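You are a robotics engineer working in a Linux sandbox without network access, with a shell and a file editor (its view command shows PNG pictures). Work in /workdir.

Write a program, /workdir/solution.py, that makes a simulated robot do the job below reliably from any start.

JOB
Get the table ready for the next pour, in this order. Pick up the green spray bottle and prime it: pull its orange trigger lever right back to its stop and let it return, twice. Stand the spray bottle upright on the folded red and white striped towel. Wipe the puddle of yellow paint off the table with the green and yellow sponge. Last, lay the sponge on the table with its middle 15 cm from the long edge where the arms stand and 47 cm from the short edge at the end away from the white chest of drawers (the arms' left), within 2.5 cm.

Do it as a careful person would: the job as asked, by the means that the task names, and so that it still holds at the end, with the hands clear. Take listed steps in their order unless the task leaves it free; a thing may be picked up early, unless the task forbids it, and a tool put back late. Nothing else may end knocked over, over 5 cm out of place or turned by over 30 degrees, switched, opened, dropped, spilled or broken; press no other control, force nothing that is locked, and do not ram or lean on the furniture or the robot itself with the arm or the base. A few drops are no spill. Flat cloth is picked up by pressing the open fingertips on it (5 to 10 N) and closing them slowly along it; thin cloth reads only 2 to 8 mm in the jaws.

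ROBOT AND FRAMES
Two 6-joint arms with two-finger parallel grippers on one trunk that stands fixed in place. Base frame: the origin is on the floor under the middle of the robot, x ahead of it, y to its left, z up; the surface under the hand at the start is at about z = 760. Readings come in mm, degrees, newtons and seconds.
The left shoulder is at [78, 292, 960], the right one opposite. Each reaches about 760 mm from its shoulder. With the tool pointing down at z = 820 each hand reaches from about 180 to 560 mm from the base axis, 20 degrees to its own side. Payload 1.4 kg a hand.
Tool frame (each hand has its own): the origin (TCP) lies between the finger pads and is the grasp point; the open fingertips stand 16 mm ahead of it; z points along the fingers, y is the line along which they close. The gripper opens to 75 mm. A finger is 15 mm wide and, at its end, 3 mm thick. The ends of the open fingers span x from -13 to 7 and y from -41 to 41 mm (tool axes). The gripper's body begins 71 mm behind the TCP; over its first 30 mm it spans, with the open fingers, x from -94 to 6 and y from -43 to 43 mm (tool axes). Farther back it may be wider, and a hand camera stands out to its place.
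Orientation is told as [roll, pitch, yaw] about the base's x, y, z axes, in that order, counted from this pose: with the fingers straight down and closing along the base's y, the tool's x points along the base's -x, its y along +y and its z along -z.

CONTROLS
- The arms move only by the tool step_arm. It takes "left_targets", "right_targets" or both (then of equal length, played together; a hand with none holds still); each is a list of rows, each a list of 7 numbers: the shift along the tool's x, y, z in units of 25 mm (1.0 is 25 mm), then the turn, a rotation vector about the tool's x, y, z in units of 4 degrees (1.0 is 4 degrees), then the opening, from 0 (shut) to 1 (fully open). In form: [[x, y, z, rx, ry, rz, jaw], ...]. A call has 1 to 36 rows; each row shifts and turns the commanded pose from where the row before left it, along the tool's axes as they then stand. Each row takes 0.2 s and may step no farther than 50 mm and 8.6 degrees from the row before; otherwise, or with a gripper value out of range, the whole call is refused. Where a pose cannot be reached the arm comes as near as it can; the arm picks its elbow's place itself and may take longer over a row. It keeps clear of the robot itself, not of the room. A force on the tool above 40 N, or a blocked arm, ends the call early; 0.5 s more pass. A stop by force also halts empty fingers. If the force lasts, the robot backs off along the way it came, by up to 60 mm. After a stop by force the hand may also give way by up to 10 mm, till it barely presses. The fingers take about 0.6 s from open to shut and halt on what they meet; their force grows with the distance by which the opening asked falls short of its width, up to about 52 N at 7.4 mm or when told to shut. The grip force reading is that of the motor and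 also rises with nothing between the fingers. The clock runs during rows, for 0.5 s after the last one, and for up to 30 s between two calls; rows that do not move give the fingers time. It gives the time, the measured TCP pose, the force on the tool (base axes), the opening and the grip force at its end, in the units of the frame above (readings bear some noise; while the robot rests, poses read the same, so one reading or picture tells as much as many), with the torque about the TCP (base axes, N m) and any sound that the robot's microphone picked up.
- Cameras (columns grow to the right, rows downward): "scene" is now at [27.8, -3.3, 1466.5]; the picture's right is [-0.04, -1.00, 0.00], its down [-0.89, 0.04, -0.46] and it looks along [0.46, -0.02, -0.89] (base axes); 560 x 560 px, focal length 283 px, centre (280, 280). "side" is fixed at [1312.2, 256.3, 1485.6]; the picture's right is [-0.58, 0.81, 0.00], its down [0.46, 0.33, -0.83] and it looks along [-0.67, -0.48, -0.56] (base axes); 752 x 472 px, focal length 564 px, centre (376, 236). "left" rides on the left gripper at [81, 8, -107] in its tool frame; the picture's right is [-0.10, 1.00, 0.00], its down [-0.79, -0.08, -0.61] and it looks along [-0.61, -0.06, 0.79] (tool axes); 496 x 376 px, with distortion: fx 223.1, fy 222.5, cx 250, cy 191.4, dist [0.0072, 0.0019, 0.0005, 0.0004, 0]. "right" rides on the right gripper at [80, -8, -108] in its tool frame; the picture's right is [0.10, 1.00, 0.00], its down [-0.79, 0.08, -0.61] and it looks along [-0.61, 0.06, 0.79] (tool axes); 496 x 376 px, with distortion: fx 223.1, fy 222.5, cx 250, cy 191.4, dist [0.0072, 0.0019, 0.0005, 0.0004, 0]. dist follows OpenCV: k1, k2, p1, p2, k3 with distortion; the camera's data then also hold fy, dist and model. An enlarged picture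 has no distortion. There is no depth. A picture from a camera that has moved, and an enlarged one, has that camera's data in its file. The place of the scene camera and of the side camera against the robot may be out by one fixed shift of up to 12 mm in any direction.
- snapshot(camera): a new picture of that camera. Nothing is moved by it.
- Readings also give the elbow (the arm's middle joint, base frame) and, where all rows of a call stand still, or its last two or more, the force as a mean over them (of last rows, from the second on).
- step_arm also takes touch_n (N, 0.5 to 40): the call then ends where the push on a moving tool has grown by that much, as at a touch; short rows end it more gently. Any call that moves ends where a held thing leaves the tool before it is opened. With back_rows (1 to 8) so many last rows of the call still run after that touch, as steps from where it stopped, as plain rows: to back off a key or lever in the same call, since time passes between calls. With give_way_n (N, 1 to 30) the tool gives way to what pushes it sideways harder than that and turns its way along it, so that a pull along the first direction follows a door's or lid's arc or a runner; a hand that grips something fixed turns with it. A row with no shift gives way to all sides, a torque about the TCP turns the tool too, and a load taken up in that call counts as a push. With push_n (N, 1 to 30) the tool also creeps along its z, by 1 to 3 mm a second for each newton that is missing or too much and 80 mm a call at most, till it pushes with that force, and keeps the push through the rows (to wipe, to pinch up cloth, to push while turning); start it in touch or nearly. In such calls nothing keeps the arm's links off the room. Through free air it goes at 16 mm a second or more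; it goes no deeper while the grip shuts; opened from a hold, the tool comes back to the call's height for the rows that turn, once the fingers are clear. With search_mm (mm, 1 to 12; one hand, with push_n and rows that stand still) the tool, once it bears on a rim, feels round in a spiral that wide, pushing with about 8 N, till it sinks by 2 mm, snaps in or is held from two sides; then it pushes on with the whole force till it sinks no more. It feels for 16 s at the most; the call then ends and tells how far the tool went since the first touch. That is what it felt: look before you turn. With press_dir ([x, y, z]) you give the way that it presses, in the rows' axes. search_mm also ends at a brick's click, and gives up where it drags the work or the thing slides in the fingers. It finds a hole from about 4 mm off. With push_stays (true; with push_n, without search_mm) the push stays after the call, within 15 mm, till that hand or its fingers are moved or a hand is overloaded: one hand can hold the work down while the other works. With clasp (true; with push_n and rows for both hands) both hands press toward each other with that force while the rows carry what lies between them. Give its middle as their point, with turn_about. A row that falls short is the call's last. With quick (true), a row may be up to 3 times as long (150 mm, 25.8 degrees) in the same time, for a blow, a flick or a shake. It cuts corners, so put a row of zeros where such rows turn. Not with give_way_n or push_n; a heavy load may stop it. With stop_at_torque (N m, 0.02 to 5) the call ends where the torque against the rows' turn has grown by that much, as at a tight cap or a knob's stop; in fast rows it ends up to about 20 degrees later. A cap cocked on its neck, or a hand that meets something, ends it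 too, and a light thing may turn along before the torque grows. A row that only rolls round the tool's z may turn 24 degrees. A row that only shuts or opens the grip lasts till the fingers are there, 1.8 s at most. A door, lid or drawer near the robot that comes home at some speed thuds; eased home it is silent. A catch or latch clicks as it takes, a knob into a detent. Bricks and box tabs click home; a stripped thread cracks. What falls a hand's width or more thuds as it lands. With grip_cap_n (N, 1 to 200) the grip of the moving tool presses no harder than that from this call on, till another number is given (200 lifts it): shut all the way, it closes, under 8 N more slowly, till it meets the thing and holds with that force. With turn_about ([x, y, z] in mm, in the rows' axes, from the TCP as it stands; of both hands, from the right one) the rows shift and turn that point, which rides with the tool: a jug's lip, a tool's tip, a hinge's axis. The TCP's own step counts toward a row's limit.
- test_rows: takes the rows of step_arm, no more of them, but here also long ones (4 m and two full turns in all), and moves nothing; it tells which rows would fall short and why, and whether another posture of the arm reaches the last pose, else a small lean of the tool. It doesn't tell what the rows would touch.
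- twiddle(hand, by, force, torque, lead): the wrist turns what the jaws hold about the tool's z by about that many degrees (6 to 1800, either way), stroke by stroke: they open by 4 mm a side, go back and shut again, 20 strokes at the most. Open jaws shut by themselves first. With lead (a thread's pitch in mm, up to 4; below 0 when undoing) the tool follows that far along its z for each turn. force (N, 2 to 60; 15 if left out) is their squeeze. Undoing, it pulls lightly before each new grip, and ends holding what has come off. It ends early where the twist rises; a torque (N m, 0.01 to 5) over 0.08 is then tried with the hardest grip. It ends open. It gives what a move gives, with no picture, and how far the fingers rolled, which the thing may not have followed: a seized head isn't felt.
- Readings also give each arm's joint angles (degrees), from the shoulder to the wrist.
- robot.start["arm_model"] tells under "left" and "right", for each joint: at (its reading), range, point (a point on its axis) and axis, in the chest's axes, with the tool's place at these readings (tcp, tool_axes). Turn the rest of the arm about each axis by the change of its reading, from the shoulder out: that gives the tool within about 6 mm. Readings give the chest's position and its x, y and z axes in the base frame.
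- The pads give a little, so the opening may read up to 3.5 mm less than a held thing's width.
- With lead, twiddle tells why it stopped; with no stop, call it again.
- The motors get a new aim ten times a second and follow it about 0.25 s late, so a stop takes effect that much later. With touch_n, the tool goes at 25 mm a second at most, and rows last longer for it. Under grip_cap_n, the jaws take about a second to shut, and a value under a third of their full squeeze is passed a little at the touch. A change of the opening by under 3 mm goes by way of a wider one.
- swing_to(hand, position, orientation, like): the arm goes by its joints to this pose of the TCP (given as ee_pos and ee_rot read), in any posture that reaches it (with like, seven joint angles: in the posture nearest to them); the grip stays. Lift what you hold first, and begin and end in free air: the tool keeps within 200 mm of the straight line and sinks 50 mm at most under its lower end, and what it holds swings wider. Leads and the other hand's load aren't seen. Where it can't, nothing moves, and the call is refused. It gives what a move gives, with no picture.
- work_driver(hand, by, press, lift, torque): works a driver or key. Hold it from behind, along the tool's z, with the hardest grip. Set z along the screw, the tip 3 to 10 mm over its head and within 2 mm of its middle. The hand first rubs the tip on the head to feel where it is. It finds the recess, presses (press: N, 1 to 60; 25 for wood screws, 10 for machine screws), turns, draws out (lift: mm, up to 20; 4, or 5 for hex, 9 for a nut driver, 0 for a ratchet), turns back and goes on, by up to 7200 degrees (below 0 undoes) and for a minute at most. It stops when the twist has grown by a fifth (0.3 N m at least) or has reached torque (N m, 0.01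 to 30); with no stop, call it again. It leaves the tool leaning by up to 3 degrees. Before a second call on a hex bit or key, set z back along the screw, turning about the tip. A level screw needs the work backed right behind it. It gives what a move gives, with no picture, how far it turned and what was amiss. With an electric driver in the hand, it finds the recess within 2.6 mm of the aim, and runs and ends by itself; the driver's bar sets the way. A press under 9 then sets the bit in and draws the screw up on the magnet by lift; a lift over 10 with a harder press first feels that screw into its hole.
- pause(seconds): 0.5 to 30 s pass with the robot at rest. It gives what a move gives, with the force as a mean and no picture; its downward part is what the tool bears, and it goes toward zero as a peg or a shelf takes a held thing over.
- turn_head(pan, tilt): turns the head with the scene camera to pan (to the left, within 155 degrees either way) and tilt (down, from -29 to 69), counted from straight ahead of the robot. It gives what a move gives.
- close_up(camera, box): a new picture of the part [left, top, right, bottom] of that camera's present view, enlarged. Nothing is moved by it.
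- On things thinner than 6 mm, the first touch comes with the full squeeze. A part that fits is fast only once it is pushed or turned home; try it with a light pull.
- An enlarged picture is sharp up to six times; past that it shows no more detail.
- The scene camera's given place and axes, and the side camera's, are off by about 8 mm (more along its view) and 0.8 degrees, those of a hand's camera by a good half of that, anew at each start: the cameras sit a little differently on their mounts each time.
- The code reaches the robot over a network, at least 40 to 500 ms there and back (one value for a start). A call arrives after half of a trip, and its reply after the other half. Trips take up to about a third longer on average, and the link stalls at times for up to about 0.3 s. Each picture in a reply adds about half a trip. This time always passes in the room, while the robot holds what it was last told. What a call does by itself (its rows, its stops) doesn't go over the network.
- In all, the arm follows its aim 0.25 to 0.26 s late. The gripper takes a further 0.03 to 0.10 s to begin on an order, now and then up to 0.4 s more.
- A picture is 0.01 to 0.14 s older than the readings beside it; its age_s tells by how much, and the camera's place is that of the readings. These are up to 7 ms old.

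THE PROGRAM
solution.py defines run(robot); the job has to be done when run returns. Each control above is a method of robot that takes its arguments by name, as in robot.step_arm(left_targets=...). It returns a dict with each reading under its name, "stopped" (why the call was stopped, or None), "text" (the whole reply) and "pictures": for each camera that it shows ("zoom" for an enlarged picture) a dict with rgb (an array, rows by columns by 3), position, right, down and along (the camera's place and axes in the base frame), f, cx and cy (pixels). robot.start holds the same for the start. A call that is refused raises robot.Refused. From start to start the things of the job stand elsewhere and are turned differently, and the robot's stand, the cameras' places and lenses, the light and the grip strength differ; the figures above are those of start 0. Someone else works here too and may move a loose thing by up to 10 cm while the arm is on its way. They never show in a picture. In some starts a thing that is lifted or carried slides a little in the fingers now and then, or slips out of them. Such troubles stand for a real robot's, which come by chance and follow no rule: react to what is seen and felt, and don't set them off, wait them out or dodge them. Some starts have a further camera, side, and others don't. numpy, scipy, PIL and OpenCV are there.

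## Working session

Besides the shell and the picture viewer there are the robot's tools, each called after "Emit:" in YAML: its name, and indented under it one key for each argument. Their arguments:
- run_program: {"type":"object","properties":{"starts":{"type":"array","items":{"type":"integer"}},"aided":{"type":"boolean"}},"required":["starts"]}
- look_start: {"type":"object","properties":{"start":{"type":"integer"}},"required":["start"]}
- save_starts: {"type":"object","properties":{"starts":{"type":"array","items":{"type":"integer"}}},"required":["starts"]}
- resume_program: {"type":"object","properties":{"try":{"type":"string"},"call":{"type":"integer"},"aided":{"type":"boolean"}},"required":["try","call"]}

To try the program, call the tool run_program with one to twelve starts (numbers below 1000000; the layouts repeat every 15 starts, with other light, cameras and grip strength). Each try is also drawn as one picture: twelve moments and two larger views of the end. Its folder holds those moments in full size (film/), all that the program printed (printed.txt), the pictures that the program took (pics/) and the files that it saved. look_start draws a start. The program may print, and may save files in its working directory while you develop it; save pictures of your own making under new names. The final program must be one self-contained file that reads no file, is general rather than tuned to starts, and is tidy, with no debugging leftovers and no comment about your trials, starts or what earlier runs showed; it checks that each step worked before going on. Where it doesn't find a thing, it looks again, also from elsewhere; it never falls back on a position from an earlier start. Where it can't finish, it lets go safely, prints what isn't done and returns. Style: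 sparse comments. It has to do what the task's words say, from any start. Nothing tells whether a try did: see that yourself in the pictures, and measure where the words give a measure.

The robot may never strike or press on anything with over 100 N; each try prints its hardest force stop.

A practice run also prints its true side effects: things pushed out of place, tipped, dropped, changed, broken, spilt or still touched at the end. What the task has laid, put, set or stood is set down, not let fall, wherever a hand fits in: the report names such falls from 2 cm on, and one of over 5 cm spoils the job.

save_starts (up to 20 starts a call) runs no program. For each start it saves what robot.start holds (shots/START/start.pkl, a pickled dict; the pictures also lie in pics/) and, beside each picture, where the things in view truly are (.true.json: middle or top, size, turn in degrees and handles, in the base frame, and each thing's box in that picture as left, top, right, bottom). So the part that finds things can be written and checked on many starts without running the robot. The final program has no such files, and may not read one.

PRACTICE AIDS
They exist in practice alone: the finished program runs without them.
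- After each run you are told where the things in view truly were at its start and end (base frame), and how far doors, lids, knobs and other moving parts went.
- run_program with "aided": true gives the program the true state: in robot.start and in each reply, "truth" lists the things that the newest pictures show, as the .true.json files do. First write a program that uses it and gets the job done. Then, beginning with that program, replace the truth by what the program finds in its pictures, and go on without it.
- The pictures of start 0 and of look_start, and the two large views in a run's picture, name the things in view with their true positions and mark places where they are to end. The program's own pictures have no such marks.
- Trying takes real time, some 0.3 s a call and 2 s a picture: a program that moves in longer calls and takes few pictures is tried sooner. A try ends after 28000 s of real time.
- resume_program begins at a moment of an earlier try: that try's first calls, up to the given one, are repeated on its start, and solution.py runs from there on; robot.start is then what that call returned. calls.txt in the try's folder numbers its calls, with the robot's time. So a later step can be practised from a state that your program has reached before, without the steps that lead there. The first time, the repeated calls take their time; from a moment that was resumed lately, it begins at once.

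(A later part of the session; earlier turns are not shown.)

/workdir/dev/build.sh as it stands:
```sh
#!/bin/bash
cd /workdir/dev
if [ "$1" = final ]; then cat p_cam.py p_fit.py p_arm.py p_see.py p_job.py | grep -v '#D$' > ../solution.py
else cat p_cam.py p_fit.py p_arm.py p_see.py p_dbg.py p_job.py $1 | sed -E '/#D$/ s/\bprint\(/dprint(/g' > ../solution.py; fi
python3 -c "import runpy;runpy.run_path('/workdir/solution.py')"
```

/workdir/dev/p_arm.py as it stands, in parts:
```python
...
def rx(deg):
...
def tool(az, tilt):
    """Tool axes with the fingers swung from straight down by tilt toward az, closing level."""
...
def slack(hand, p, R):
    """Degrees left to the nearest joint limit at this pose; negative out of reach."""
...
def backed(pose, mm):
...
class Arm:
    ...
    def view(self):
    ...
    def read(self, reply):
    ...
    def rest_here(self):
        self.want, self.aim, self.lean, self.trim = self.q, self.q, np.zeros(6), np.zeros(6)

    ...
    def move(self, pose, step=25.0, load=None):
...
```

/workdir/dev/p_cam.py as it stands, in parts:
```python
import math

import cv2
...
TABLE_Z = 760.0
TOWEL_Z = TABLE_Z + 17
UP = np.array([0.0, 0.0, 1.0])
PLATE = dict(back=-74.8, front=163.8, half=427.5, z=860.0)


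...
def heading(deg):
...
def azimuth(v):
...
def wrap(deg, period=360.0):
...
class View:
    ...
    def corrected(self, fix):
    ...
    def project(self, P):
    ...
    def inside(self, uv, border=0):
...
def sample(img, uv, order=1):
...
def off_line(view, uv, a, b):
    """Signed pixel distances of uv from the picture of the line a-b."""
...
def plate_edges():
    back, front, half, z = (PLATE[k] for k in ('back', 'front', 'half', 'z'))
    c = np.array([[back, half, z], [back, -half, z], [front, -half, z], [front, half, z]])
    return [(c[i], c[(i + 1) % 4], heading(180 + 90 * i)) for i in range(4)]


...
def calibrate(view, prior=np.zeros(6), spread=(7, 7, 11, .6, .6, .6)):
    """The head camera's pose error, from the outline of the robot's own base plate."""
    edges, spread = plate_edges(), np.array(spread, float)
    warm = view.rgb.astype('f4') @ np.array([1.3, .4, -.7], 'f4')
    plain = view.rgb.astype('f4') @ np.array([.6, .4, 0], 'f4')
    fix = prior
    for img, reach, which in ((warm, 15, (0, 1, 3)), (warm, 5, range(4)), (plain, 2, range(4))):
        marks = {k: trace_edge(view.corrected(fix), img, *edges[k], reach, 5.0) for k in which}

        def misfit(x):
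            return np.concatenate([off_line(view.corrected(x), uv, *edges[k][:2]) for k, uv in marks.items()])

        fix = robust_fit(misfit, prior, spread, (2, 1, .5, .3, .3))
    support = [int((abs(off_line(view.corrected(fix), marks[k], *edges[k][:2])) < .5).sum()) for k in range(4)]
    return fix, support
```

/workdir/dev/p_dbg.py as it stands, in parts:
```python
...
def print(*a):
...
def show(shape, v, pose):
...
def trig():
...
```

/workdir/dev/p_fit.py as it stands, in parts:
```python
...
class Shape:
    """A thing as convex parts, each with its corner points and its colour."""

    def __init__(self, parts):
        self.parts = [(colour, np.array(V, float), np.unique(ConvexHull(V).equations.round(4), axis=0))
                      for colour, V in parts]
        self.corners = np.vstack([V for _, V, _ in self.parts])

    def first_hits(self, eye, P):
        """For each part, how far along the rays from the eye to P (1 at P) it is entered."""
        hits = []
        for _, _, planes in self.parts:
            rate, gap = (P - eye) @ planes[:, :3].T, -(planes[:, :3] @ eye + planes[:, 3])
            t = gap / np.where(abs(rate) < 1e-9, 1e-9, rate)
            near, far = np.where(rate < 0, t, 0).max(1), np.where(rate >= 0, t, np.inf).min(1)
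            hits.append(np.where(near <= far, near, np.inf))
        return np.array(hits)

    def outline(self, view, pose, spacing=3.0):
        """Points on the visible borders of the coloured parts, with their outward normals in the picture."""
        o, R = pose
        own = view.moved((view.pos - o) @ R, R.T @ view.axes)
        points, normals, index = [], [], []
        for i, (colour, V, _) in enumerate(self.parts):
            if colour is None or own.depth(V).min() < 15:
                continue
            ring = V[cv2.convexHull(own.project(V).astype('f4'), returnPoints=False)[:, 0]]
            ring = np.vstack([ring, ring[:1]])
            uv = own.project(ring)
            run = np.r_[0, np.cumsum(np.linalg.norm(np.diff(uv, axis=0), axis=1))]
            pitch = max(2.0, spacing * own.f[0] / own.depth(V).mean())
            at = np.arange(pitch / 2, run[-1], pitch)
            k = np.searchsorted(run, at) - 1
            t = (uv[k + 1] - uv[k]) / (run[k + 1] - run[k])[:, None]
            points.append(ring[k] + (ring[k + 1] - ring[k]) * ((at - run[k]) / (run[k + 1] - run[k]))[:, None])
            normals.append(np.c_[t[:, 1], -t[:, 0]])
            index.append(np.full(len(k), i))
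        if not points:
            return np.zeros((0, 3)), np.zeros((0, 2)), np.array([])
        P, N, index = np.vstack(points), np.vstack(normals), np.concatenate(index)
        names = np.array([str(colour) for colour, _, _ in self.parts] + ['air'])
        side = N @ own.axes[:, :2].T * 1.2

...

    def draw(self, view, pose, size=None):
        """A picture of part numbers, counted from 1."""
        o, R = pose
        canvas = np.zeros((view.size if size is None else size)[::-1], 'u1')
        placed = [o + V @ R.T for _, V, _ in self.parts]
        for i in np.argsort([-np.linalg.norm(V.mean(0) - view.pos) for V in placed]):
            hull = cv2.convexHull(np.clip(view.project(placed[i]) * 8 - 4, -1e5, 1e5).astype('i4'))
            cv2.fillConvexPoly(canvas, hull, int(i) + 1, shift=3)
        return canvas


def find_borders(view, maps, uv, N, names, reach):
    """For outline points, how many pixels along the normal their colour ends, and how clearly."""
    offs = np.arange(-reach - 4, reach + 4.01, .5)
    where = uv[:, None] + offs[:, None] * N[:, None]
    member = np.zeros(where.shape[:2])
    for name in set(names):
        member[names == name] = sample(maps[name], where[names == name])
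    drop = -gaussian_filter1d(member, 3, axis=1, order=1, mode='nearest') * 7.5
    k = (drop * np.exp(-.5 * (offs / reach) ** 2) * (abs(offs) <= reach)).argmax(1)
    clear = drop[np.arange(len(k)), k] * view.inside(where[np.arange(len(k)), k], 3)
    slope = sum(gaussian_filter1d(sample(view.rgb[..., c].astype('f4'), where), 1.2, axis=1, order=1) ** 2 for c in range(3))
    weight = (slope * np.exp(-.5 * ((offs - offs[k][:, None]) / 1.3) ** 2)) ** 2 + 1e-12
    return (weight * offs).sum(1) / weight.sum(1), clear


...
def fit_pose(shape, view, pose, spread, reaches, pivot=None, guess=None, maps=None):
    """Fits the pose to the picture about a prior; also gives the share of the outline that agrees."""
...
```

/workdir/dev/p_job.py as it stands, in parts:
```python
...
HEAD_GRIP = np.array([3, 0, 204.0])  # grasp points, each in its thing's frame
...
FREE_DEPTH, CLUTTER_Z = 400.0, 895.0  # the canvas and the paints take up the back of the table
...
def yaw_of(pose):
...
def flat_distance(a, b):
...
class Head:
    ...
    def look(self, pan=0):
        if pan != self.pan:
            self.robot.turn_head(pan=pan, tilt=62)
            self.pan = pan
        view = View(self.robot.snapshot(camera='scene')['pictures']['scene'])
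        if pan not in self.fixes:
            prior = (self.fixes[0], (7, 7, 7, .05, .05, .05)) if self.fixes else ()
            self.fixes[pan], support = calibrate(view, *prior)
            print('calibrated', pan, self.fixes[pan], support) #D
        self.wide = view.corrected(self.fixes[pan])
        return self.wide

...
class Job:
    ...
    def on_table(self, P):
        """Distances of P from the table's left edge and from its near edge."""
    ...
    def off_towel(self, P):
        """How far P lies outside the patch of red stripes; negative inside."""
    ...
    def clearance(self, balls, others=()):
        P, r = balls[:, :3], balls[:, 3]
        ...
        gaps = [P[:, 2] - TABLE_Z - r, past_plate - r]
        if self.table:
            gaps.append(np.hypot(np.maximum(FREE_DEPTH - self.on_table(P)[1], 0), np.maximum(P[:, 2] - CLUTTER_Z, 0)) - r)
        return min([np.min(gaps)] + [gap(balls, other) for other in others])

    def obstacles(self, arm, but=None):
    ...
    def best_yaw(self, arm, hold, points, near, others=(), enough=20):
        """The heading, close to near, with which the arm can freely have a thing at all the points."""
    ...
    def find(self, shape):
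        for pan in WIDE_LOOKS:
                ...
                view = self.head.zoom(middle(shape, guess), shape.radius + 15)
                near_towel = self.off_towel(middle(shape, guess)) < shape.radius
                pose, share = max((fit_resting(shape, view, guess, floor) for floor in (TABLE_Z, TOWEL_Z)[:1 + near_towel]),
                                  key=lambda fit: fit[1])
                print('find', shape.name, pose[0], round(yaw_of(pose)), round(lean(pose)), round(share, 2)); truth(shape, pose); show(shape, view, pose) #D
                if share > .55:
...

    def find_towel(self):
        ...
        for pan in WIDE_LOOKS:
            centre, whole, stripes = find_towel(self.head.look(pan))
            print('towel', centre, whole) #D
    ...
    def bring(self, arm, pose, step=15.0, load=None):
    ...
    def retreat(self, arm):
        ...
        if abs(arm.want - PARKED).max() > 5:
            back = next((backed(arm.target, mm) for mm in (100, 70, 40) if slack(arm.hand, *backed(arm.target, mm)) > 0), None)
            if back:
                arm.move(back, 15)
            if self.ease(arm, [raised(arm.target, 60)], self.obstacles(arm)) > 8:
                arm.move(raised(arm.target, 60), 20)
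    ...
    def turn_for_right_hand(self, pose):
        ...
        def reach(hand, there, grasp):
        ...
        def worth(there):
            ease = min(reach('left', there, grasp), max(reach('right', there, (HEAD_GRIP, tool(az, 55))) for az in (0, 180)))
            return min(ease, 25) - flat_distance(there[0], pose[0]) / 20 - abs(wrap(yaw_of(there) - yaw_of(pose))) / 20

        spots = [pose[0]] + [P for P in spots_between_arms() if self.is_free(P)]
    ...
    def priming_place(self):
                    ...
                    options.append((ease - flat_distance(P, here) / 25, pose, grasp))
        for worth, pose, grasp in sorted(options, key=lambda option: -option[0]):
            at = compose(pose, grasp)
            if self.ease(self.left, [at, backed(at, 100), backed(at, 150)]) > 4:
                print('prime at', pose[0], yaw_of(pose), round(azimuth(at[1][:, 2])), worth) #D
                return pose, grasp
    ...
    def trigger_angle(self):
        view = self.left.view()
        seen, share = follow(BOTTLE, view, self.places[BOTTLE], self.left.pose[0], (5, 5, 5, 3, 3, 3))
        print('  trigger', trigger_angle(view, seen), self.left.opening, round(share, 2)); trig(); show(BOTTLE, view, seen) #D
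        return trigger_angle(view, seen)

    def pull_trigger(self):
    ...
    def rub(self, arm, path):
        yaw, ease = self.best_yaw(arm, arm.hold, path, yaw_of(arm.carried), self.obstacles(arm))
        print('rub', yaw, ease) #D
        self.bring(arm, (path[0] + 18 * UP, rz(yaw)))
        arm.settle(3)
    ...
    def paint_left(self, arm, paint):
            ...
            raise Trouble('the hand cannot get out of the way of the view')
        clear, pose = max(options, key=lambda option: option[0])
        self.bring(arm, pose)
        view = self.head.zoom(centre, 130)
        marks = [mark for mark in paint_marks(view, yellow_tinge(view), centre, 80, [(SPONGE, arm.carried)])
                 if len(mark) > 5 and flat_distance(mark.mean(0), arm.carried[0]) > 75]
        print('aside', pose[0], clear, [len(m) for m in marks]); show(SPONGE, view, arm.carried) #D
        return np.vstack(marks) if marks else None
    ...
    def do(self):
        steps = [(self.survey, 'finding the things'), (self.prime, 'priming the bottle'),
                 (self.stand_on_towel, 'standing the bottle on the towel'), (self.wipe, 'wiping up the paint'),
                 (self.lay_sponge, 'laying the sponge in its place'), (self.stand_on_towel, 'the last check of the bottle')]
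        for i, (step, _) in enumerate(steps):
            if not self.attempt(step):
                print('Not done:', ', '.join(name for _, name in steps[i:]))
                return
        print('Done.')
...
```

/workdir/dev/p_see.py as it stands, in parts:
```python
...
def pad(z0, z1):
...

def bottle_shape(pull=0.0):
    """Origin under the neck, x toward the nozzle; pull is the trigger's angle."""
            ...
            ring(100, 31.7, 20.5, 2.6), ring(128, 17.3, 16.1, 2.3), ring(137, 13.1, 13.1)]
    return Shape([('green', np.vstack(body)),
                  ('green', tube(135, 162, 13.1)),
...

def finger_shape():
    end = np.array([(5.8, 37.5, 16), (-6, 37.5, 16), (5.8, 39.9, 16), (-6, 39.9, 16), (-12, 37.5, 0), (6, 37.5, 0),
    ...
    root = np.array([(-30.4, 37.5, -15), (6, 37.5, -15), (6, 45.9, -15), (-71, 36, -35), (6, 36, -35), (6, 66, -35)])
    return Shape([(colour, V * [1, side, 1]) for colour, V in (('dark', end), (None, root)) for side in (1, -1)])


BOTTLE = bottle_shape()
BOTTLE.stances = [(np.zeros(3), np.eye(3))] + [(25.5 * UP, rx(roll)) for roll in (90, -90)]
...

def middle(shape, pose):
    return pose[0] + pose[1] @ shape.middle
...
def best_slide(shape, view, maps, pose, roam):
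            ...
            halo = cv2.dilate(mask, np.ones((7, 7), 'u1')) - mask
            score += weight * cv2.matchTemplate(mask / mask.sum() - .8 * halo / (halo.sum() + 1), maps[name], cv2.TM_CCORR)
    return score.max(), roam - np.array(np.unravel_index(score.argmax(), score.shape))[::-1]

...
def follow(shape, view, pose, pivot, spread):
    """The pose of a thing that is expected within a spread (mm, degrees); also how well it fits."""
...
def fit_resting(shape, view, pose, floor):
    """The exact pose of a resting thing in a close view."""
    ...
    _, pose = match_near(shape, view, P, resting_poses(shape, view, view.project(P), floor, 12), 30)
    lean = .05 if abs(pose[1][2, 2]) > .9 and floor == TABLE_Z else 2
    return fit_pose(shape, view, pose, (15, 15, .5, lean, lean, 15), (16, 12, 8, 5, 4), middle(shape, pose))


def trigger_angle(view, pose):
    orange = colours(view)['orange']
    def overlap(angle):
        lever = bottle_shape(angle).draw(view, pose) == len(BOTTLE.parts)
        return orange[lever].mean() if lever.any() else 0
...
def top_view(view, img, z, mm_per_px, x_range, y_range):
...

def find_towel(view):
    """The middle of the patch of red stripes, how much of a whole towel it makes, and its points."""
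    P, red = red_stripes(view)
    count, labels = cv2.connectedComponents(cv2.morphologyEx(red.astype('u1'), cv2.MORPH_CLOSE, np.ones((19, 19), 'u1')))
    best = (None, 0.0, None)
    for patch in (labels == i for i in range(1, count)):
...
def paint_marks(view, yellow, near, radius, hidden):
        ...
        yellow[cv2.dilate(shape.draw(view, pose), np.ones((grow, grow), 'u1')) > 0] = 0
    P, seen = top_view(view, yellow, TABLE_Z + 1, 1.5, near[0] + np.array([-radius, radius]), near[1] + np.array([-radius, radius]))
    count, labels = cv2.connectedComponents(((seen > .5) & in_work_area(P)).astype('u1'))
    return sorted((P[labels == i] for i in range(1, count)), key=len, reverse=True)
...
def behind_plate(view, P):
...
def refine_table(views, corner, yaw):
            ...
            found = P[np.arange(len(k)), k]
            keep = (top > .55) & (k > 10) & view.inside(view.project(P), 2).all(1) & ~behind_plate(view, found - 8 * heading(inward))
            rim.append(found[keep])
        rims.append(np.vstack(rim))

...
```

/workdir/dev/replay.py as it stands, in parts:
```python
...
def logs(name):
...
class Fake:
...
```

```bash
cd /workdir/dev; cp ../solution.py /tmp/before_tidy.py; python3 - <<'E'
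import re
def edit(fn, pairs):
    s=open(fn).read()
    for a,b in pairs:
        assert s.count(a)==1,(fn,s.count(a),a)
        s=s.replace(a,b)
    open(fn,'w').write(s)

edit('p_cam.py',[
('import math\n','"""Primes the spray bottle, stands it on the towel, wipes up the paint and lays the sponge in its place.\n\nLengths are in mm and angles in degrees. A pose is a pair: a position and a rotation matrix.\n"""\nimport math\n'),
('''    support = [int((abs(off_line(view.corrected(fix), marks[k], *edges[k][:2])) < .5).sum()) for k in range(4)]
    return fix, support
''','''    return fix
'''),
("PLATE = dict(back=-74.8, front=163.8, half=427.5, z=860.0)\n","PLATE = dict(back=-74.8, front=163.8, half=427.5, z=860.0)  # the robot's own base plate\n"),
])
edit('p_fit.py',[
('''            rate, gap = (P - eye) @ planes[:, :3].T, -(planes[:, :3] @ eye + planes[:, 3])
            t = gap / np.where''','''            rate, height = (P - eye) @ planes[:, :3].T, -(planes[:, :3] @ eye + planes[:, 3])
            t = height / np.where'''),
('''            ring = V[cv2.convexHull(own.project(V).astype('f4'), returnPoints=False)[:, 0]]
            ring = np.vstack([ring, ring[:1]])
            uv = own.project(ring)
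''','''            loop = V[cv2.convexHull(own.project(V).astype('f4'), returnPoints=False)[:, 0]]
            loop = np.vstack([loop, loop[:1]])
            uv = own.project(loop)
'''),
("points.append(ring[k] + (ring[k + 1] - ring[k]) *","points.append(loop[k] + (loop[k + 1] - loop[k]) *"),
('''    slope = sum(gaussian_filter1d(sample(view.rgb[..., c].astype('f4'), where), 1.2, axis=1, order=1) ** 2 for c in range(3))
''','''    channels = [sample(channel, where) for channel in cv2.split(view.rgb.astype('f4'))]
    slope = sum(gaussian_filter1d(channel, 1.2, axis=1, order=1) ** 2 for channel in channels)
'''),
('''    def draw(self, view, pose, size=None):''','''    def draw(self, view, pose):'''),
('''np.zeros((view.size if size is None else size)[::-1], 'u1')''','''np.zeros(view.size[::-1], 'u1')'''),
('''    """A thing as convex parts, each with its corner points and its colour."""

    def __init__(self, parts):
''','''    """Convex parts, each with its colour and its corner points."""

    def __init__(self, parts):
'''),
('''def find_borders(''','''class Thing(Shape):
    """A shape that is picked up."""

    def __init__(self, name, parts, stances, middle, radius, balls, squeeze, widths, weight, centre):
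        super().__init__(parts)
        self.name, self.stances, self.middle, self.radius = name, stances, middle, radius
        self.balls = np.array(balls, float)
        self.squeeze, self.widths, self.weight, self.centre = squeeze, widths, weight, centre


def find_borders('''),
])
s=open('p_see.py').read()
a=s.index('BOTTLE = bottle_shape()'); b=s.index('def middle(')
s=s[:a]+'''BOTTLE = Thing('bottle', bottle_parts(),
               stances=[(np.zeros(3), np.eye(3)), (25.5 * UP, rx(90)), (25.5 * UP, rx(-90))],
               middle=112 * UP, radius=125,
               balls=[(0, 0, 40, 42), (0, 0, 95, 36), (0, 0, 150, 20), (35, 0, 190, 35), (-15, 0, 207, 28)],
               squeeze=200, widths=(20, 36), weight=5.7, centre=70 * UP)
SPONGE = Thing('sponge', [('green', pad(11, 16)), ('yellow', pad(-13, 11))],
               stances=[(16 * UP, np.eye(3)), (16 * UP, rx(180)), (33 * UP, rx(90))],
               middle=np.zeros(3), radius=62,
               balls=[(x, y, 0, 22) for x in (-30, 0, 30) for y in (-15, 15)],
               squeeze=12, widths=(15, 66), weight=.2, centre=np.zeros(3))
FINGERS = Shape(finger_parts())


'''+s[b:]
a=s.index("    return Shape([('green', np.vstack(body)),"); b=s.index('def finger_shape')
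blk=s[a:b].replace('return Shape([','return [').replace('\n                  ','\n            ').replace(')]))])\n',')]))]\n')
s=s[:a]+blk+s[b:]
open('p_see.py','w').write(s)
edit('p_see.py',[
('def bottle_shape(','def bottle_parts('),
('def finger_shape(','def finger_parts('),
("    return Shape([(colour, V * [1, side, 1]) for colour, V in (('dark', end), (None, root)) for side in (1, -1)])","    return [(colour, V * [1, side, 1]) for colour, V in (('dark', end), (None, root)) for side in (1, -1)]"),
('bottle_shape(angle).draw','Shape(bottle_parts(angle)).draw'),
('''            score += weight * cv2.matchTemplate(mask / mask.sum() - .8 * halo / (halo.sum() + 1), maps[name], cv2.TM_CCORR)
''','''            pattern = mask / mask.sum() - .8 * halo / (halo.sum() + 1)
            score += weight * cv2.matchTemplate(pattern, maps[name], cv2.TM_CCORR)
'''),
('''    count, labels = cv2.connectedComponents(cv2.morphologyEx(red.astype('u1'), cv2.MORPH_CLOSE, np.ones((19, 19), 'u1')))
''','''    joined = cv2.morphologyEx(red.astype('u1'), cv2.MORPH_CLOSE, np.ones((19, 19), 'u1'))
    count, labels = cv2.connectedComponents(joined)
'''),
('''    P, seen = top_view(view, yellow, TABLE_Z + 1, 1.5, near[0] + np.array([-radius, radius]), near[1] + np.array([-radius, radius]))
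''','''    span = np.array([-radius, radius])
    P, seen = top_view(view, yellow, TABLE_Z + 1, 1.5, near[0] + span, near[1] + span)
'''),
('''            keep = (top > .55) & (k > 10) & view.inside(view.project(P), 2).all(1) & ~behind_plate(view, found - 8 * heading(inward))
            rim.append(found[keep])
''','''            in_sight = view.inside(view.project(P), 2).all(1) & ~behind_plate(view, found - 8 * heading(inward))
            rim.append(found[(top > .55) & (k > 10) & in_sight])
'''),
('def find_towel(view):','def towel_patch(view):'),
('def trigger_angle(view, pose):','def lever_angle(view, pose):'),
('''    lean = .05 if abs(pose[1][2, 2]) > .9 and floor == TABLE_Z else 2
    return fit_pose(shape, view, pose, (15, 15, .5, lean, lean, 15),''','''    tilt = .05 if abs(pose[1][2, 2]) > .9 and floor == TABLE_Z else 2
    return fit_pose(shape, view, pose, (15, 15, .5, tilt, tilt, 15),'''),
])
s=open('p_arm.py').read().replace('self.lean','self.lead'); open('p_arm.py','w').write(s)
edit('p_job.py',[
('''            self.fixes[pan], support = calibrate(view, *prior)
            print('calibrated', pan, self.fixes[pan], support) #D
''','''            self.fixes[pan] = calibrate(view, *prior)
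            print('calibrated', pan, self.fixes[pan]) #D
'''),
('''            gaps.append(np.hypot(np.maximum(FREE_DEPTH - self.on_table(P)[1], 0), np.maximum(P[:, 2] - CLUTTER_Z, 0)) - r)
''','''            before_clutter = np.maximum(FREE_DEPTH - self.on_table(P)[1], 0)
            gaps.append(np.hypot(before_clutter, np.maximum(P[:, 2] - CLUTTER_Z, 0)) - r)
'''),
('''                near_towel = self.off_towel(middle(shape, guess)) < shape.radius
                pose, share = max((fit_resting(shape, view, guess, floor) for floor in (TABLE_Z, TOWEL_Z)[:1 + near_towel]),
                                  key=lambda fit: fit[1])
''','''                floors = (TABLE_Z, TOWEL_Z) if self.off_towel(middle(shape, guess)) < shape.radius else (TABLE_Z,)
                pose, share = max((fit_resting(shape, view, guess, floor) for floor in floors), key=lambda fit: fit[1])
'''),
('''            back = next((backed(arm.target, mm) for mm in (100, 70, 40) if slack(arm.hand, *backed(arm.target, mm)) > 0), None)
            if back:
                arm.move(back, 15)
''','''            for back in [backed(arm.target, mm) for mm in (100, 70, 40)]:
                if slack(arm.hand, *back) > 0:
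                    arm.move(back, 15)
                    break
'''),
('''            ease = min(reach('left', there, grasp), max(reach('right', there, (HEAD_GRIP, tool(az, 55))) for az in (0, 180)))
            return min(ease, 25) - flat_distance(there[0], pose[0]) / 20 - abs(wrap(yaw_of(there) - yaw_of(pose))) / 20
''','''            for_right = max(reach('right', there, (HEAD_GRIP, tool(az, 55))) for az in (0, 180))
            effort = flat_distance(there[0], pose[0]) + abs(wrap(yaw_of(there) - yaw_of(pose)))
            return min(reach('left', there, grasp), for_right, 25) - effort / 20
'''),
('''        steps = [(self.survey, 'finding the things'), (self.prime, 'priming the bottle'),
                 (self.stand_on_towel, 'standing the bottle on the towel'), (self.wipe, 'wiping up the paint'),
                 (self.lay_sponge, 'laying the sponge in its place'), (self.stand_on_towel, 'the last check of the bottle')]
''','''        steps = [(self.survey, 'finding the things'),
                 (self.prime, 'priming the bottle'),
                 (self.stand_on_towel, 'standing the bottle on the towel'),
                 (self.wipe, 'wiping up the paint'),
                 (self.lay_sponge, 'laying the sponge in its place'),
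                 (self.stand_on_towel, 'the last check of the bottle')]
'''),
('centre, whole, stripes = find_towel(','centre, whole, stripes = towel_patch('),
('''        for worth, pose, grasp in sorted(options, key=lambda option: -option[0]):''','''        for _, pose, grasp in sorted(options, key=lambda option: -option[0]):'''),
("round(azimuth(at[1][:, 2])), worth) #D","round(azimuth(at[1][:, 2])), _) #D"),
('''        seen, share = follow(BOTTLE, view, self.places[BOTTLE], self.left.pose[0], (5, 5, 5, 3, 3, 3))
        print('  trigger', trigger_angle(view, seen), self.left.opening, round(share, 2)); trig(); show(BOTTLE, view, seen) #D
        return trigger_angle(view, seen)
''','''        seen, _ = follow(BOTTLE, view, self.places[BOTTLE], self.left.pose[0], (5, 5, 5, 3, 3, 3))
        print('  trigger', lever_angle(view, seen), self.left.opening, round(_, 2)); trig(); show(BOTTLE, view, seen) #D
        return lever_angle(view, seen)
'''),
('''        yaw, ease = self.best_yaw(arm, arm.hold, path, yaw_of(arm.carried), self.obstacles(arm))
        print('rub', yaw, ease) #D
''','''        yaw, _ = self.best_yaw(arm, arm.hold, path, yaw_of(arm.carried), self.obstacles(arm))
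        print('rub', yaw, _) #D
'''),
('''        clear, pose = max(options, key=lambda option: option[0])
        self.bring(arm, pose)
''','''        _, pose = max(options, key=lambda option: option[0])
        self.bring(arm, pose)
'''),
("print('aside', pose[0], clear, [","print('aside', pose[0], _, ["),
])
E
./build.sh final; awk 'length>120' ../solution.py; cat > same.py <<'E'
import sys, numpy as np
from replay import *
def calls(src,name):
    G={}; exec(compile(open(src).read(),'s','exec'),G); out=[]
    class Rec(Fake):
        def __getattr__(s,n):
            f=Fake.__getattr__(s,n)
            def call(**k): out.append((n,k)); return f(**k)
            return call
    try: G['run'](Rec(name))
    except Done as e: print('ended',e)
    return out
for name in sys.argv[1:]:
    a,b=calls('/tmp/before_tidy.py',name),calls('/workdir/solution.py',name)
    print(name,len(a),len(b),a==b,len(logs(name))-1)
E
python3 same.py 014_start22 014_start30
```

```text
ended 126 step_arm
ended 126 step_arm
014_start22 126 126 True 197
ended 117 snapshot
ended 117 snapshot
014_start30 117 117 True 184
```

Emit:
run_program:
  starts: [40,41,42,43,44,45,46,47,48,49,50,51]
  aided: false

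```text
start 40: the program ran to its end; ended at 328 s after 233 calls; force stops 0; side effects: none; picture: runs/018_start40/film.png
truly, at the start (base frame, mm): small spray bottle middle [422.0, -1.0, 872.0], turned -24.0 degrees; small spray bottle trigger middle [394.0, 12.0, 940.0], turned to -0.0 degrees (shut 0.0, open 20.0); folded tea towel middle [374.0, -219.0, 768.0], turned -66.0 degrees; sponge middle [347.0, 119.0, 776.0]; table front edge top [355.0, -300.0, 760.0], turned -90.0 degrees; teal paint bottle middle [724.0, -208.0, 870.0], turned -91.0 degrees; gold paint bottle middle [723.0, -253.0, 870.0], turned -91.0 degrees
truly, at the end (base frame, mm): small spray bottle middle [367.0, -226.0, 889.0], turned 54.0 degrees; small spray bottle trigger middle [349.0, -251.0, 957.0], turned to -0.0 degrees (shut 0.0, open 20.0); folded tea towel middle [374.0, -219.0, 768.0], turned -66.0 degrees; sponge middle [382.0, 145.0, 776.0]; table front edge top [355.0, -300.0, 760.0], turned -90.0 degrees; green paint bottle middle [723.0, -341.0, 870.0], turned -91.0 degrees; dark blue paint bottle middle [725.0, -391.0, 870.0], turned -92.0 degrees; cream paint bottle middle [724.0, -297.0, 870.0], turned -91.0 degrees; gold paint bottle middle [723.0, -253.0, 870.0], turned -91.0 degrees
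truly, parts that move: small spray bottle trigger turns from 0 (shut) to 20 (open) degrees: -0 at the start, -0 to 20 on the way, -0 at the end; teal paint bottle nozzle turns from 0 (shut) to 180 (open) degrees: 0 at the start, 0 to 0 on the way, 0 at the end; gold paint bottle nozzle turns from 0 (shut) to 180 (open) degrees: -0 at the start, -0 to -0 on the way, -0 at the end; cream paint bottle nozzle turns from 0 (shut) to 180 (open) degrees: 0 at the start, 0 to 0 on the way, 0 at the end
stand_on_towel: the bottle has slid too far in the fingers
Done.

start 41: the program ran to its end; ended at 140 s after 122 calls; force stops 0; side effects: sprayer trigger was pressed out of turn; sprayer is still touched; sponge was laid on the spill, not wiped over it; picture: runs/018_start41/film.png
truly, at the start (base frame, mm): small spray bottle middle [325.0, 81.0, 872.0], turned -106.0 degrees; small spray bottle trigger middle [334.0, 111.0, 940.0], turned to -0.0 degrees (shut 0.0, open 20.0); folded tea towel middle [408.0, -101.0, 768.0], turned 129.0 degrees; sponge middle [361.0, 231.0, 776.0]; table front edge top [305.0, -250.0, 760.0], turned -90.0 degrees; stand cup middle [637.0, 173.0, 786.0], turned -80.0 degrees; teal paint bottle middle [674.0, -158.0, 870.0], turned -91.0 degrees; gold paint bottle middle [673.0, -202.0, 870.0], turned -91.0 degrees
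truly, at the end (base frame, mm): small spray bottle middle [511.0, 53.0, 926.0], turned -153.0 degrees; small spray bottle trigger middle [537.0, 71.0, 993.0], turned to -0.0 degrees (shut 0.0, open 20.0); folded tea towel middle [408.0, -101.0, 768.0], turned 129.0 degrees; sponge middle [361.0, 231.0, 776.0]; table front edge top [305.0, -250.0, 760.0], turned -90.0 degrees; stand cup middle [637.0, 173.0, 786.0], turned -80.0 degrees; teal paint bottle middle [674.0, -158.0, 870.0], turned -91.0 degrees; gold paint bottle middle [673.0, -202.0, 870.0], turned -91.0 degrees; teal paint bottle cap middle [731.0, -159.0, 870.0], turned -91.0 degrees; teal paint bottle nozzle middle [749.0, -160.0, 870.0], turned to 0.0 degrees (shut 0.0, open 180.0); gold paint bottle cap middle [730.0, -204.0, 870.0], turned -91.0 degrees; cream paint bottle middle [674.0, -247.0, 870.0], turned -91.0 degrees; gold paint bottle nozzle middle [748.0, -204.0, 870.0], turned to -0.0 degrees (shut 0.0, open 180.0); cream paint bottle cap middle [731.0, -248.0, 870.0], turned -91.0 degrees; green paint bottle middle [673.0, -291.0, 870.0], turned -91.0 degrees; cream paint bottle nozzle middle [749.0, -248.0, 870.0], turned to 0.0 degrees (shut 0.0, open 180.0)
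truly, parts that move: small spray bottle trigger turns from 0 (shut) to 20 (open) degrees: -0 at the start, -0 to 20 on the way, -0 at the end; teal paint bottle nozzle turns from 0 (shut) to 180 (open) degrees: 0 at the start, 0 to 0 on the way, 0 at the end; gold paint bottle nozzle turns from 0 (shut) to 180 (open) degrees: -0 at the start, -0 to -0 on the way, -0 at the end; cream paint bottle nozzle turns from 0 (shut) to 180 (open) degrees: 0 at the start, 0 to 0 on the way, 0 at the end; dryer switch slides from 0 (shut) to 16 (open) mm: -0 at the start, -0 to -0 on the way, -0 at the end
prime: the left hand does not come to the bottle
letting go: it found no way there; nothing moved
letting go: it found no way there; nothing moved
letting go: it found no way there; nothing moved
letting go: it found no way there; nothing moved
Not done: priming the bottle, standing the bottle on the towel, wiping up the paint, laying the sponge in its place, the last check of the bottle

start 42: the program ran to its end; ended at 265 s after 194 calls; force stops 0; side effects: none; picture: runs/018_start42/film.png
truly, at the start (base frame, mm): small spray bottle middle [462.0, 0.0, 872.0], turned 0.0 degrees; small spray bottle trigger middle [431.0, 0.0, 940.0], turned to -0.0 degrees (shut 0.0, open 20.0); folded tea towel middle [326.0, -163.0, 768.0], turned -117.0 degrees; sponge middle [390.0, 91.0, 776.0]; table front edge top [355.0, -300.0, 760.0], turned -90.0 degrees
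truly, at the end (base frame, mm): small spray bottle middle [322.0, -171.0, 889.0], turned 71.0 degrees; small spray bottle trigger middle [311.0, -200.0, 957.0], turned to -0.0 degrees (shut 0.0, open 20.0); folded tea towel middle [326.0, -163.0, 768.0], turned -117.0 degrees; sponge middle [385.0, 146.0, 776.0]; table front edge top [355.0, -300.0, 760.0], turned -90.0 degrees
truly, parts that move: small spray bottle trigger turns from 0 (shut) to 20 (open) degrees: -0 at the start, -0 to 20 on the way, -0 at the end; teal paint bottle nozzle turns from 0 (shut) to 180 (open) degrees: 0 at the start, 0 to 0 on the way, 0 at the end; gold paint bottle nozzle turns from 0 (shut) to 180 (open) degrees: -0 at the start, -0 to -0 on the way, -0 at the end; cream paint bottle nozzle turns from 0 (shut) to 180 (open) degrees: 0 at the start, 0 to 0 on the way, 0 at the end
Done.

start 43: the program ran to its end; ended at 273 s after 182 calls; force stops 0; side effects: none; picture: runs/018_start43/film.png
truly, at the start (base frame, mm): small spray bottle middle [346.0, 49.0, 872.0], turned 68.0 degrees; small spray bottle trigger middle [334.0, 21.0, 940.0], turned to -0.0 degrees (shut 0.0, open 20.0); folded tea towel middle [429.0, -123.0, 768.0], turned -94.0 degrees; sponge middle [364.0, 288.0, 776.0]; table front edge top [355.0, -250.0, 760.0], turned -90.0 degrees; stand cup middle [687.0, 173.0, 786.0], turned -80.0 degrees
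truly, at the end (base frame, mm): small spray bottle middle [417.0, -130.0, 889.0], turned 71.0 degrees; small spray bottle trigger middle [407.0, -159.0, 957.0], turned to -0.0 degrees (shut 0.0, open 20.0); folded tea towel middle [429.0, -123.0, 768.0], turned -94.0 degrees; sponge middle [384.0, 199.0, 776.0]; table front edge top [355.0, -250.0, 760.0], turned -90.0 degrees; dark blue paint bottle middle [726.0, -340.0, 870.0], turned -92.0 degrees
truly, parts that move: small spray bottle trigger turns from 0 (shut) to 20 (open) degrees: -0 at the start, -0 to 20 on the way, -0 at the end; teal paint bottle nozzle turns from 0 (shut) to 180 (open) degrees: 0 at the start, 0 to 0 on the way, 0 at the end; gold paint bottle nozzle turns from 0 (shut) to 180 (open) degrees: -0 at the start, -0 to -0 on the way, -0 at the end; cream paint bottle nozzle turns from 0 (shut) to 180 (open) degrees: 0 at the start, 0 to 0 on the way, 0 at the end
Done.

start 44: the program ran to its end; ended at 257 s after 175 calls; force stops 0; side effects: none; picture: runs/018_start44/film.png
truly, at the start (base frame, mm): small spray bottle middle [402.0, -12.0, 872.0], turned 173.0 degrees; small spray bottle trigger middle [432.0, -16.0, 940.0], turned to -0.0 degrees (shut 0.0, open 20.0); folded tea towel middle [537.0, -197.0, 768.0], turned -3.0 degrees; sponge middle [327.0, 116.0, 776.0]; table front edge top [605.0, -244.0, 760.0], turned -45.0 degrees; stand cup middle [540.0, 291.0, 786.0], turned -35.0 degrees; dryer switch middle [254.0, 507.0, 788.0], slid to -0.0 (shut 0.0, open 16.0)
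truly, at the end (base frame, mm): small spray bottle middle [546.0, -197.0, 889.0], turned -170.0 degrees; small spray bottle trigger middle [577.0, -192.0, 957.0], turned to -0.0 degrees (shut 0.0, open 20.0); folded tea towel middle [537.0, -197.0, 768.0], turned -3.0 degrees; sponge middle [308.0, 96.0, 776.0]; table front edge top [605.0, -244.0, 760.0], turned -45.0 degrees; stand cup middle [540.0, 291.0, 786.0], turned -35.0 degrees; hair dryer middle [286.0, 481.0, 789.0], turned -58.0 degrees
truly, parts that move: small spray bottle trigger turns from 0 (shut) to 20 (open) degrees: -0 at the start, -0 to 20 on the way, -0 at the end; dryer switch slides from 0 (shut) to 16 (open) mm: -0 at the start, -0 to -0 on the way, -0 at the end; gas valve turns from 0 (shut) to 120 (open) degrees: 0 at the start, 0 to 0 on the way, 0 at the end
Done.

start 45: the program ran to its end; ended at 256 s after 184 calls; force stops 0; side effects: none; picture: runs/018_start45/film.png
truly, at the start (base frame, mm): small spray bottle middle [489.0, 43.0, 872.0], turned -145.0 degrees; small spray bottle trigger middle [514.0, 61.0, 940.0], turned to -0.0 degrees (shut 0.0, open 20.0); folded tea towel middle [625.0, -235.0, 768.0], turned 18.0 degrees; sponge middle [293.0, 140.0, 776.0]; table front edge top [605.0, -244.0, 760.0], turned -45.0 degrees; stand cup middle [540.0, 291.0, 786.0], turned -35.0 degrees; hair dryer middle [286.0, 482.0, 789.0], turned -58.0 degrees
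truly, at the end (base frame, mm): small spray bottle middle [633.0, -233.0, 889.0], turned -160.0 degrees; small spray bottle trigger middle [662.0, -222.0, 957.0], turned to -0.0 degrees (shut 0.0, open 20.0); folded tea towel middle [625.0, -235.0, 768.0], turned 18.0 degrees; sponge middle [306.0, 95.0, 776.0]; table front edge top [605.0, -244.0, 760.0], turned -45.0 degrees; stand cup middle [540.0, 291.0, 786.0], turned -35.0 degrees; hair dryer middle [286.0, 482.0, 789.0], turned -58.0 degrees
truly, parts that move: small spray bottle trigger turns from 0 (shut) to 20 (open) degrees: -0 at the start, -0 to 20 on the way, -0 at the end; teal paint bottle nozzle turns from 0 (shut) to 180 (open) degrees: 0 at the start, 0 to 0 on the way, 0 at the end; gold paint bottle nozzle turns from 0 (shut) to 180 (open) degrees: -0 at the start, -0 to -0 on the way, -0 at the end; cream paint bottle nozzle turns from 0 (shut) to 180 (open) degrees: 0 at the start, 0 to 0 on the way, 0 at the end
Done.

start 46: the program ran to its end; ended at 461 s after 263 calls; force stops 0; side effects: none; picture: runs/018_start46/film.png
truly, at the start (base frame, mm): small spray bottle middle [405.0, 26.0, 872.0], turned -58.0 degrees; small spray bottle trigger middle [388.0, 52.0, 940.0], turned to -0.0 degrees (shut 0.0, open 20.0); folded tea towel middle [641.0, -160.0, 768.0], turned 21.0 degrees; sponge middle [286.0, 171.0, 776.0]; table front edge top [605.0, -173.0, 760.0], turned -45.0 degrees; stand cup middle [540.0, 362.0, 786.0], turned -35.0 degrees; hair dryer middle [286.0, 552.0, 789.0], turned -58.0 degrees
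truly, at the end (base frame, mm): small spray bottle middle [651.0, -158.0, 889.0], turned -159.0 degrees; small spray bottle trigger middle [679.0, -147.0, 957.0], turned to -0.0 degrees (shut 0.0, open 20.0); folded tea towel middle [641.0, -160.0, 768.0], turned 21.0 degrees; sponge middle [308.0, 163.0, 776.0]; table front edge top [605.0, -173.0, 760.0], turned -45.0 degrees; stand cup middle [540.0, 362.0, 786.0], turned -35.0 degrees
truly, parts that move: small spray bottle trigger turns from 0 (shut) to 20 (open) degrees: -0 at the start, -0 to 20 on the way, -0 at the end; teal paint bottle nozzle turns from 0 (shut) to 180 (open) degrees: 0 at the start, 0 to 0 on the way, 0 at the end; gold paint bottle nozzle turns from 0 (shut) to 180 (open) degrees: -0 at the start, -0 to -0 on the way, -0 at the end; green paint bottle nozzle turns from 0 (shut) to 180 (open) degrees: 0 at the start, 0 to 0 on the way, 0 at the end; dryer switch slides from 0 (shut) to 16 (open) mm: -0 at the start, -0 to -0 on the way, -0 at the end
prime: the bottle is not where it was
Done.

start 47: the program ran to its end; ended at 343 s after 182 calls; force stops 0; side effects: none; picture: runs/018_start47/film.png
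truly, at the start (base frame, mm): small spray bottle middle [393.0, 74.0, 872.0], turned 11.0 degrees; small spray bottle trigger middle [363.0, 69.0, 940.0], turned to -0.0 degrees (shut 0.0, open 20.0); folded tea towel middle [423.0, -187.0, 768.0], turned -178.0 degrees; sponge middle [442.0, 209.0, 776.0]; table front edge top [355.0, -300.0, 760.0], turned -90.0 degrees
truly, at the end (base frame, mm): small spray bottle middle [407.0, -192.0, 889.0], turned 60.0 degrees; small spray bottle trigger middle [392.0, -219.0, 957.0], turned to -0.0 degrees (shut 0.0, open 20.0); folded tea towel middle [423.0, -187.0, 768.0], turned -178.0 degrees; sponge middle [384.0, 148.0, 776.0]; table front edge top [355.0, -300.0, 760.0], turned -90.0 degrees
truly, parts that move: small spray bottle trigger turns from 0 (shut) to 20 (open) degrees: -0 at the start, -0 to 20 on the way, -0 at the end; teal paint bottle nozzle turns from 0 (shut) to 180 (open) degrees: 0 at the start, 0 to 0 on the way, 0 at the end; gold paint bottle nozzle turns from 0 (shut) to 180 (open) degrees: -0 at the start, -0 to -0 on the way, -0 at the end; cream paint bottle nozzle turns from 0 (shut) to 180 (open) degrees: 0 at the start, 0 to 0 on the way, 0 at the end
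Done.

start 48: the program ran to its end; ended at 374 s after 201 calls; force stops 0; side effects: none; picture: runs/018_start48/film.png
truly, at the start (base frame, mm): small spray bottle middle [453.0, -8.0, 872.0], turned 12.0 degrees; small spray bottle trigger middle [423.0, -15.0, 940.0], turned to -0.0 degrees (shut 0.0, open 20.0); folded tea towel middle [588.0, -221.0, 768.0], turned 10.0 degrees; sponge middle [339.0, 55.0, 776.0]; table front edge top [605.0, -244.0, 760.0], turned -45.0 degrees; stand cup middle [540.0, 291.0, 786.0], turned -35.0 degrees; hair dryer middle [286.0, 481.0, 789.0], turned -58.0 degrees
truly, at the end (base frame, mm): small spray bottle middle [587.0, -226.0, 889.0], turned 61.0 degrees; small spray bottle trigger middle [572.0, -253.0, 957.0], turned to -0.0 degrees (shut 0.0, open 20.0); folded tea towel middle [588.0, -221.0, 768.0], turned 10.0 degrees; sponge middle [307.0, 94.0, 776.0]; table front edge top [605.0, -244.0, 760.0], turned -45.0 degrees; stand cup middle [540.0, 291.0, 786.0], turned -35.0 degrees; hair dryer middle [286.0, 481.0, 789.0], turned -58.0 degrees
truly, parts that move: small spray bottle trigger turns from 0 (shut) to 20 (open) degrees: -0 at the start, -0 to 20 on the way, -0 at the end; gold paint bottle nozzle turns from 0 (shut) to 180 (open) degrees: -0 at the start, -0 to -0 on the way, -0 at the end; cream paint bottle nozzle turns from 0 (shut) to 180 (open) degrees: 0 at the start, 0 to 0 on the way, 0 at the end; dryer switch slides from 0 (shut) to 16 (open) mm: -0 at the start, -0 to -0 on the way, -0 at the end; teal paint bottle nozzle turns from 0 (shut) to 180 (open) degrees: 0 at the start, 0 to 0 on the way, 0 at the end
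Done.

start 49: the program ran to its end; ended at 442 s after 252 calls; force stops 0; side effects: none; picture: runs/018_start49/film.png
truly, at the start (base frame, mm): small spray bottle middle [488.0, 33.0, 872.0], turned -76.0 degrees; small spray bottle trigger middle [480.0, 63.0, 940.0], turned to -0.0 degrees (shut 0.0, open 20.0); folded tea towel middle [472.0, -266.0, 768.0], turned -83.0 degrees; sponge middle [478.0, 191.0, 776.0]; table front edge top [405.0, -250.0, 760.0], turned -90.0 degrees
truly, at the end (base frame, mm): small spray bottle middle [468.0, -277.0, 889.0], turned 61.0 degrees; small spray bottle trigger middle [453.0, -304.0, 957.0], turned to -0.0 degrees (shut 0.0, open 20.0); folded tea towel middle [472.0, -266.0, 768.0], turned -83.0 degrees; sponge middle [432.0, 195.0, 776.0]; table front edge top [405.0, -250.0, 760.0], turned -90.0 degrees
truly, parts that move: small spray bottle trigger turns from 0 (shut) to 20 (open) degrees: -0 at the start, -0 to 20 on the way, -0 at the end; teal paint bottle nozzle turns from 0 (shut) to 180 (open) degrees: 0 at the start, 0 to 0 on the way, 0 at the end
prime: the right arm was stopped: stopped in row 20 (right hand): the held thing left the tool; the commanded pose is now the measured one
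Done.

start 50: the program ran to its end; ended at 252 s after 170 calls; force stops 0; side effects: none; picture: runs/018_start50/film.png
truly, at the start (base frame, mm): small spray bottle middle [431.0, 46.0, 872.0], turned 52.0 degrees; small spray bottle trigger middle [412.0, 22.0, 940.0], turned to -0.0 degrees (shut 0.0, open 20.0); folded tea towel middle [433.0, -177.0, 768.0], turned -137.0 degrees; sponge middle [473.0, 173.0, 776.0]; table front edge top [405.0, -300.0, 760.0], turned -90.0 degrees
truly, at the end (base frame, mm): small spray bottle middle [428.0, -182.0, 889.0], turned 70.0 degrees; small spray bottle trigger middle [418.0, -211.0, 957.0], turned to -0.0 degrees (shut 0.0, open 20.0); folded tea towel middle [433.0, -177.0, 768.0], turned -138.0 degrees; sponge middle [434.0, 149.0, 776.0]; table front edge top [405.0, -300.0, 760.0], turned -90.0 degrees
truly, parts that move: small spray bottle trigger turns from 0 (shut) to 20 (open) degrees: -0 at the start, -0 to 20 on the way, -0 at the end; teal paint bottle nozzle turns from 0 (shut) to 180 (open) degrees: 0 at the start, 0 to 0 on the way, 0 at the end
Done.

start 51: the program ran to its end; ended at 166 s after 135 calls; force stops 0; side effects: sprayer trigger was pressed out of turn; sprayer is still touched; sponge was laid on the spill, not wiped over it; picture: runs/018_start51/film.png
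truly, at the start (base frame, mm): small spray bottle middle [451.0, 31.0, 872.0], turned -51.0 degrees; small spray bottle trigger middle [432.0, 54.0, 940.0], turned to -0.0 degrees (shut 0.0, open 20.0); folded tea towel middle [441.0, -270.0, 768.0], turned 177.0 degrees; sponge middle [377.0, 203.0, 776.0]; table front edge top [405.0, -250.0, 760.0], turned -90.0 degrees
truly, at the end (base frame, mm): small spray bottle middle [506.0, 21.0, 931.0], turned 92.0 degrees; small spray bottle trigger middle [499.0, -17.0, 995.0], turned to -0.0 degrees (shut 0.0, open 20.0); folded tea towel middle [441.0, -270.0, 768.0], turned 177.0 degrees; sponge middle [377.0, 203.0, 776.0]; table front edge top [405.0, -250.0, 760.0], turned -90.0 degrees; teal paint bottle middle [774.0, -158.0, 870.0], turned -91.0 degrees; stand cup middle [738.0, 173.0, 786.0], turned -80.0 degrees; gold paint bottle middle [773.0, -203.0, 870.0], turned -91.0 degrees; cream paint bottle middle [774.0, -247.0, 870.0], turned -91.0 degrees; teal paint bottle cap middle [831.0, -159.0, 870.0], turned -91.0 degrees; teal paint bottle nozzle middle [849.0, -160.0, 870.0], turned to 0.0 degrees (shut 0.0, open 180.0); gold paint bottle cap middle [830.0, -204.0, 870.0], turned -91.0 degrees; green paint bottle middle [773.0, -291.0, 870.0], turned -91.0 degrees; gold paint bottle nozzle middle [848.0, -204.0, 870.0], turned to -0.0 degrees (shut 0.0, open 180.0); cream paint bottle cap middle [831.0, -248.0, 870.0], turned -91.0 degrees; cream paint bottle nozzle middle [849.0, -248.0, 870.0], turned to 0.0 degrees (shut 0.0, open 180.0)
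truly, parts that move: small spray bottle trigger turns from 0 (shut) to 20 (open) degrees: -0 at the start, -0 to 20 on the way, -0 at the end; teal paint bottle nozzle turns from 0 (shut) to 180 (open) degrees: 0 at the start, 0 to 0 on the way, 0 at the end; gold paint bottle nozzle turns from 0 (shut) to 180 (open) degrees: -0 at the start, -0 to -0 on the way, -0 at the end; cream paint bottle nozzle turns from 0 (shut) to 180 (open) degrees: 0 at the start, 0 to 0 on the way, 0 at the end
prime: the left hand does not come to the bottle
letting go: it found no way there; nothing moved
letting go: it found no way there; nothing moved
letting go: it found no way there; nothing moved
letting go: it found no way there; nothing moved
Not done: priming the bottle, standing the bottle on the towel, wiping up the paint, laying the sponge in its place, the last check of the bottle
```

```bash
cd /workdir/runs; for s in 41 51; do echo == $s; tail -42 018_start$s/calls.txt | cut -c1-110; ls 018_start$s/pics | grep png | tail -14 | tr '\n' ' '; done
```

```text
== 41
77 94.6 s snapshot
78 95.9 s step_arm
79 97.0 s step_arm
80 98.0 s step_arm
81 99.1 s step_arm
82 100.2 s step_arm
83 100.3 s snapshot
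84 101.6 s step_arm
85 102.6 s step_arm
86 103.7 s step_arm
87 104.8 s step_arm
88 105.8 s step_arm
89 106.0 s snapshot
90 109.9 s step_arm
91 110.1 s snapshot
92 112.4 s step_arm
93 112.6 s snapshot
94 114.0 s step_arm
95 115.0 s step_arm
96 116.1 s step_arm
97 117.2 s step_arm
98 118.2 s step_arm
99 118.4 s snapshot
100 119.7 s step_arm
101 120.7 s step_arm
102 121.8 s step_arm
103 122.8 s step_arm
104 123.9 s step_arm
105 124.1 s snapshot
106 125.3 s step_arm
107 126.4 s step_arm
108 127.5 s step_arm
109 127.6 s snapshot
110 129.0 s step_arm
111 130.0 s step_arm
112 131.1 s step_arm
113 132.2 s step_arm
114 132.3 s snapshot
115 134.2 s pause
116 136.1 s pause
117 137.9 s pause
118 139.7 s pause
068_scene.png 069_zoom.png 072_left.png 074_left.png 076_left.png 083_left.png 090_left.png 097_left.png 100_left.png 102_left.png 109_left.png 116_left.png 120_left.png 126_left.png == 51
90 124.7 s step_arm
91 124.8 s snapshot
92 126.8 s step_arm
93 127.8 s step_arm
94 127.9 s snapshot
95 129.1 s step_arm
96 130.2 s step_arm
97 130.2 s snapshot
98 131.5 s step_arm
99 132.5 s step_arm
100 133.5 s step_arm
101 133.6 s snapshot
102 134.8 s step_arm
103 135.8 s step_arm
104 136.8 s step_arm
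105 137.8 s step_arm
106 137.9 s snapshot
107 141.6 s step_arm
108 141.7 s snapshot
109 143.9 s step_arm
110 144.0 s snapshot
111 145.3 s step_arm
112 146.3 s step_arm
113 147.3 s step_arm
114 148.3 s step_arm
115 148.4 s snapshot
116 149.7 s step_arm
117 150.7 s step_arm
118 151.7 s step_arm
119 152.7 s step_arm
120 152.8 s snapshot
121 154.1 s step_arm
122 155.1 s step_arm
123 155.2 s snapshot
124 156.6 s step_arm
125 157.7 s step_arm
126 158.7 s step_arm
127 158.8 s snapshot
128 160.6 s pause
129 162.3 s pause
130 164.0 s pause
131 165.7 s pause
094_zoom.png 099_left.png 101_left.png 104_left.png 107_left.png 110_left.png 115_left.png 120_left.png 123_left.png 125_left.png 130_left.png 136_left.png 139_left.png 144_left.png 
```

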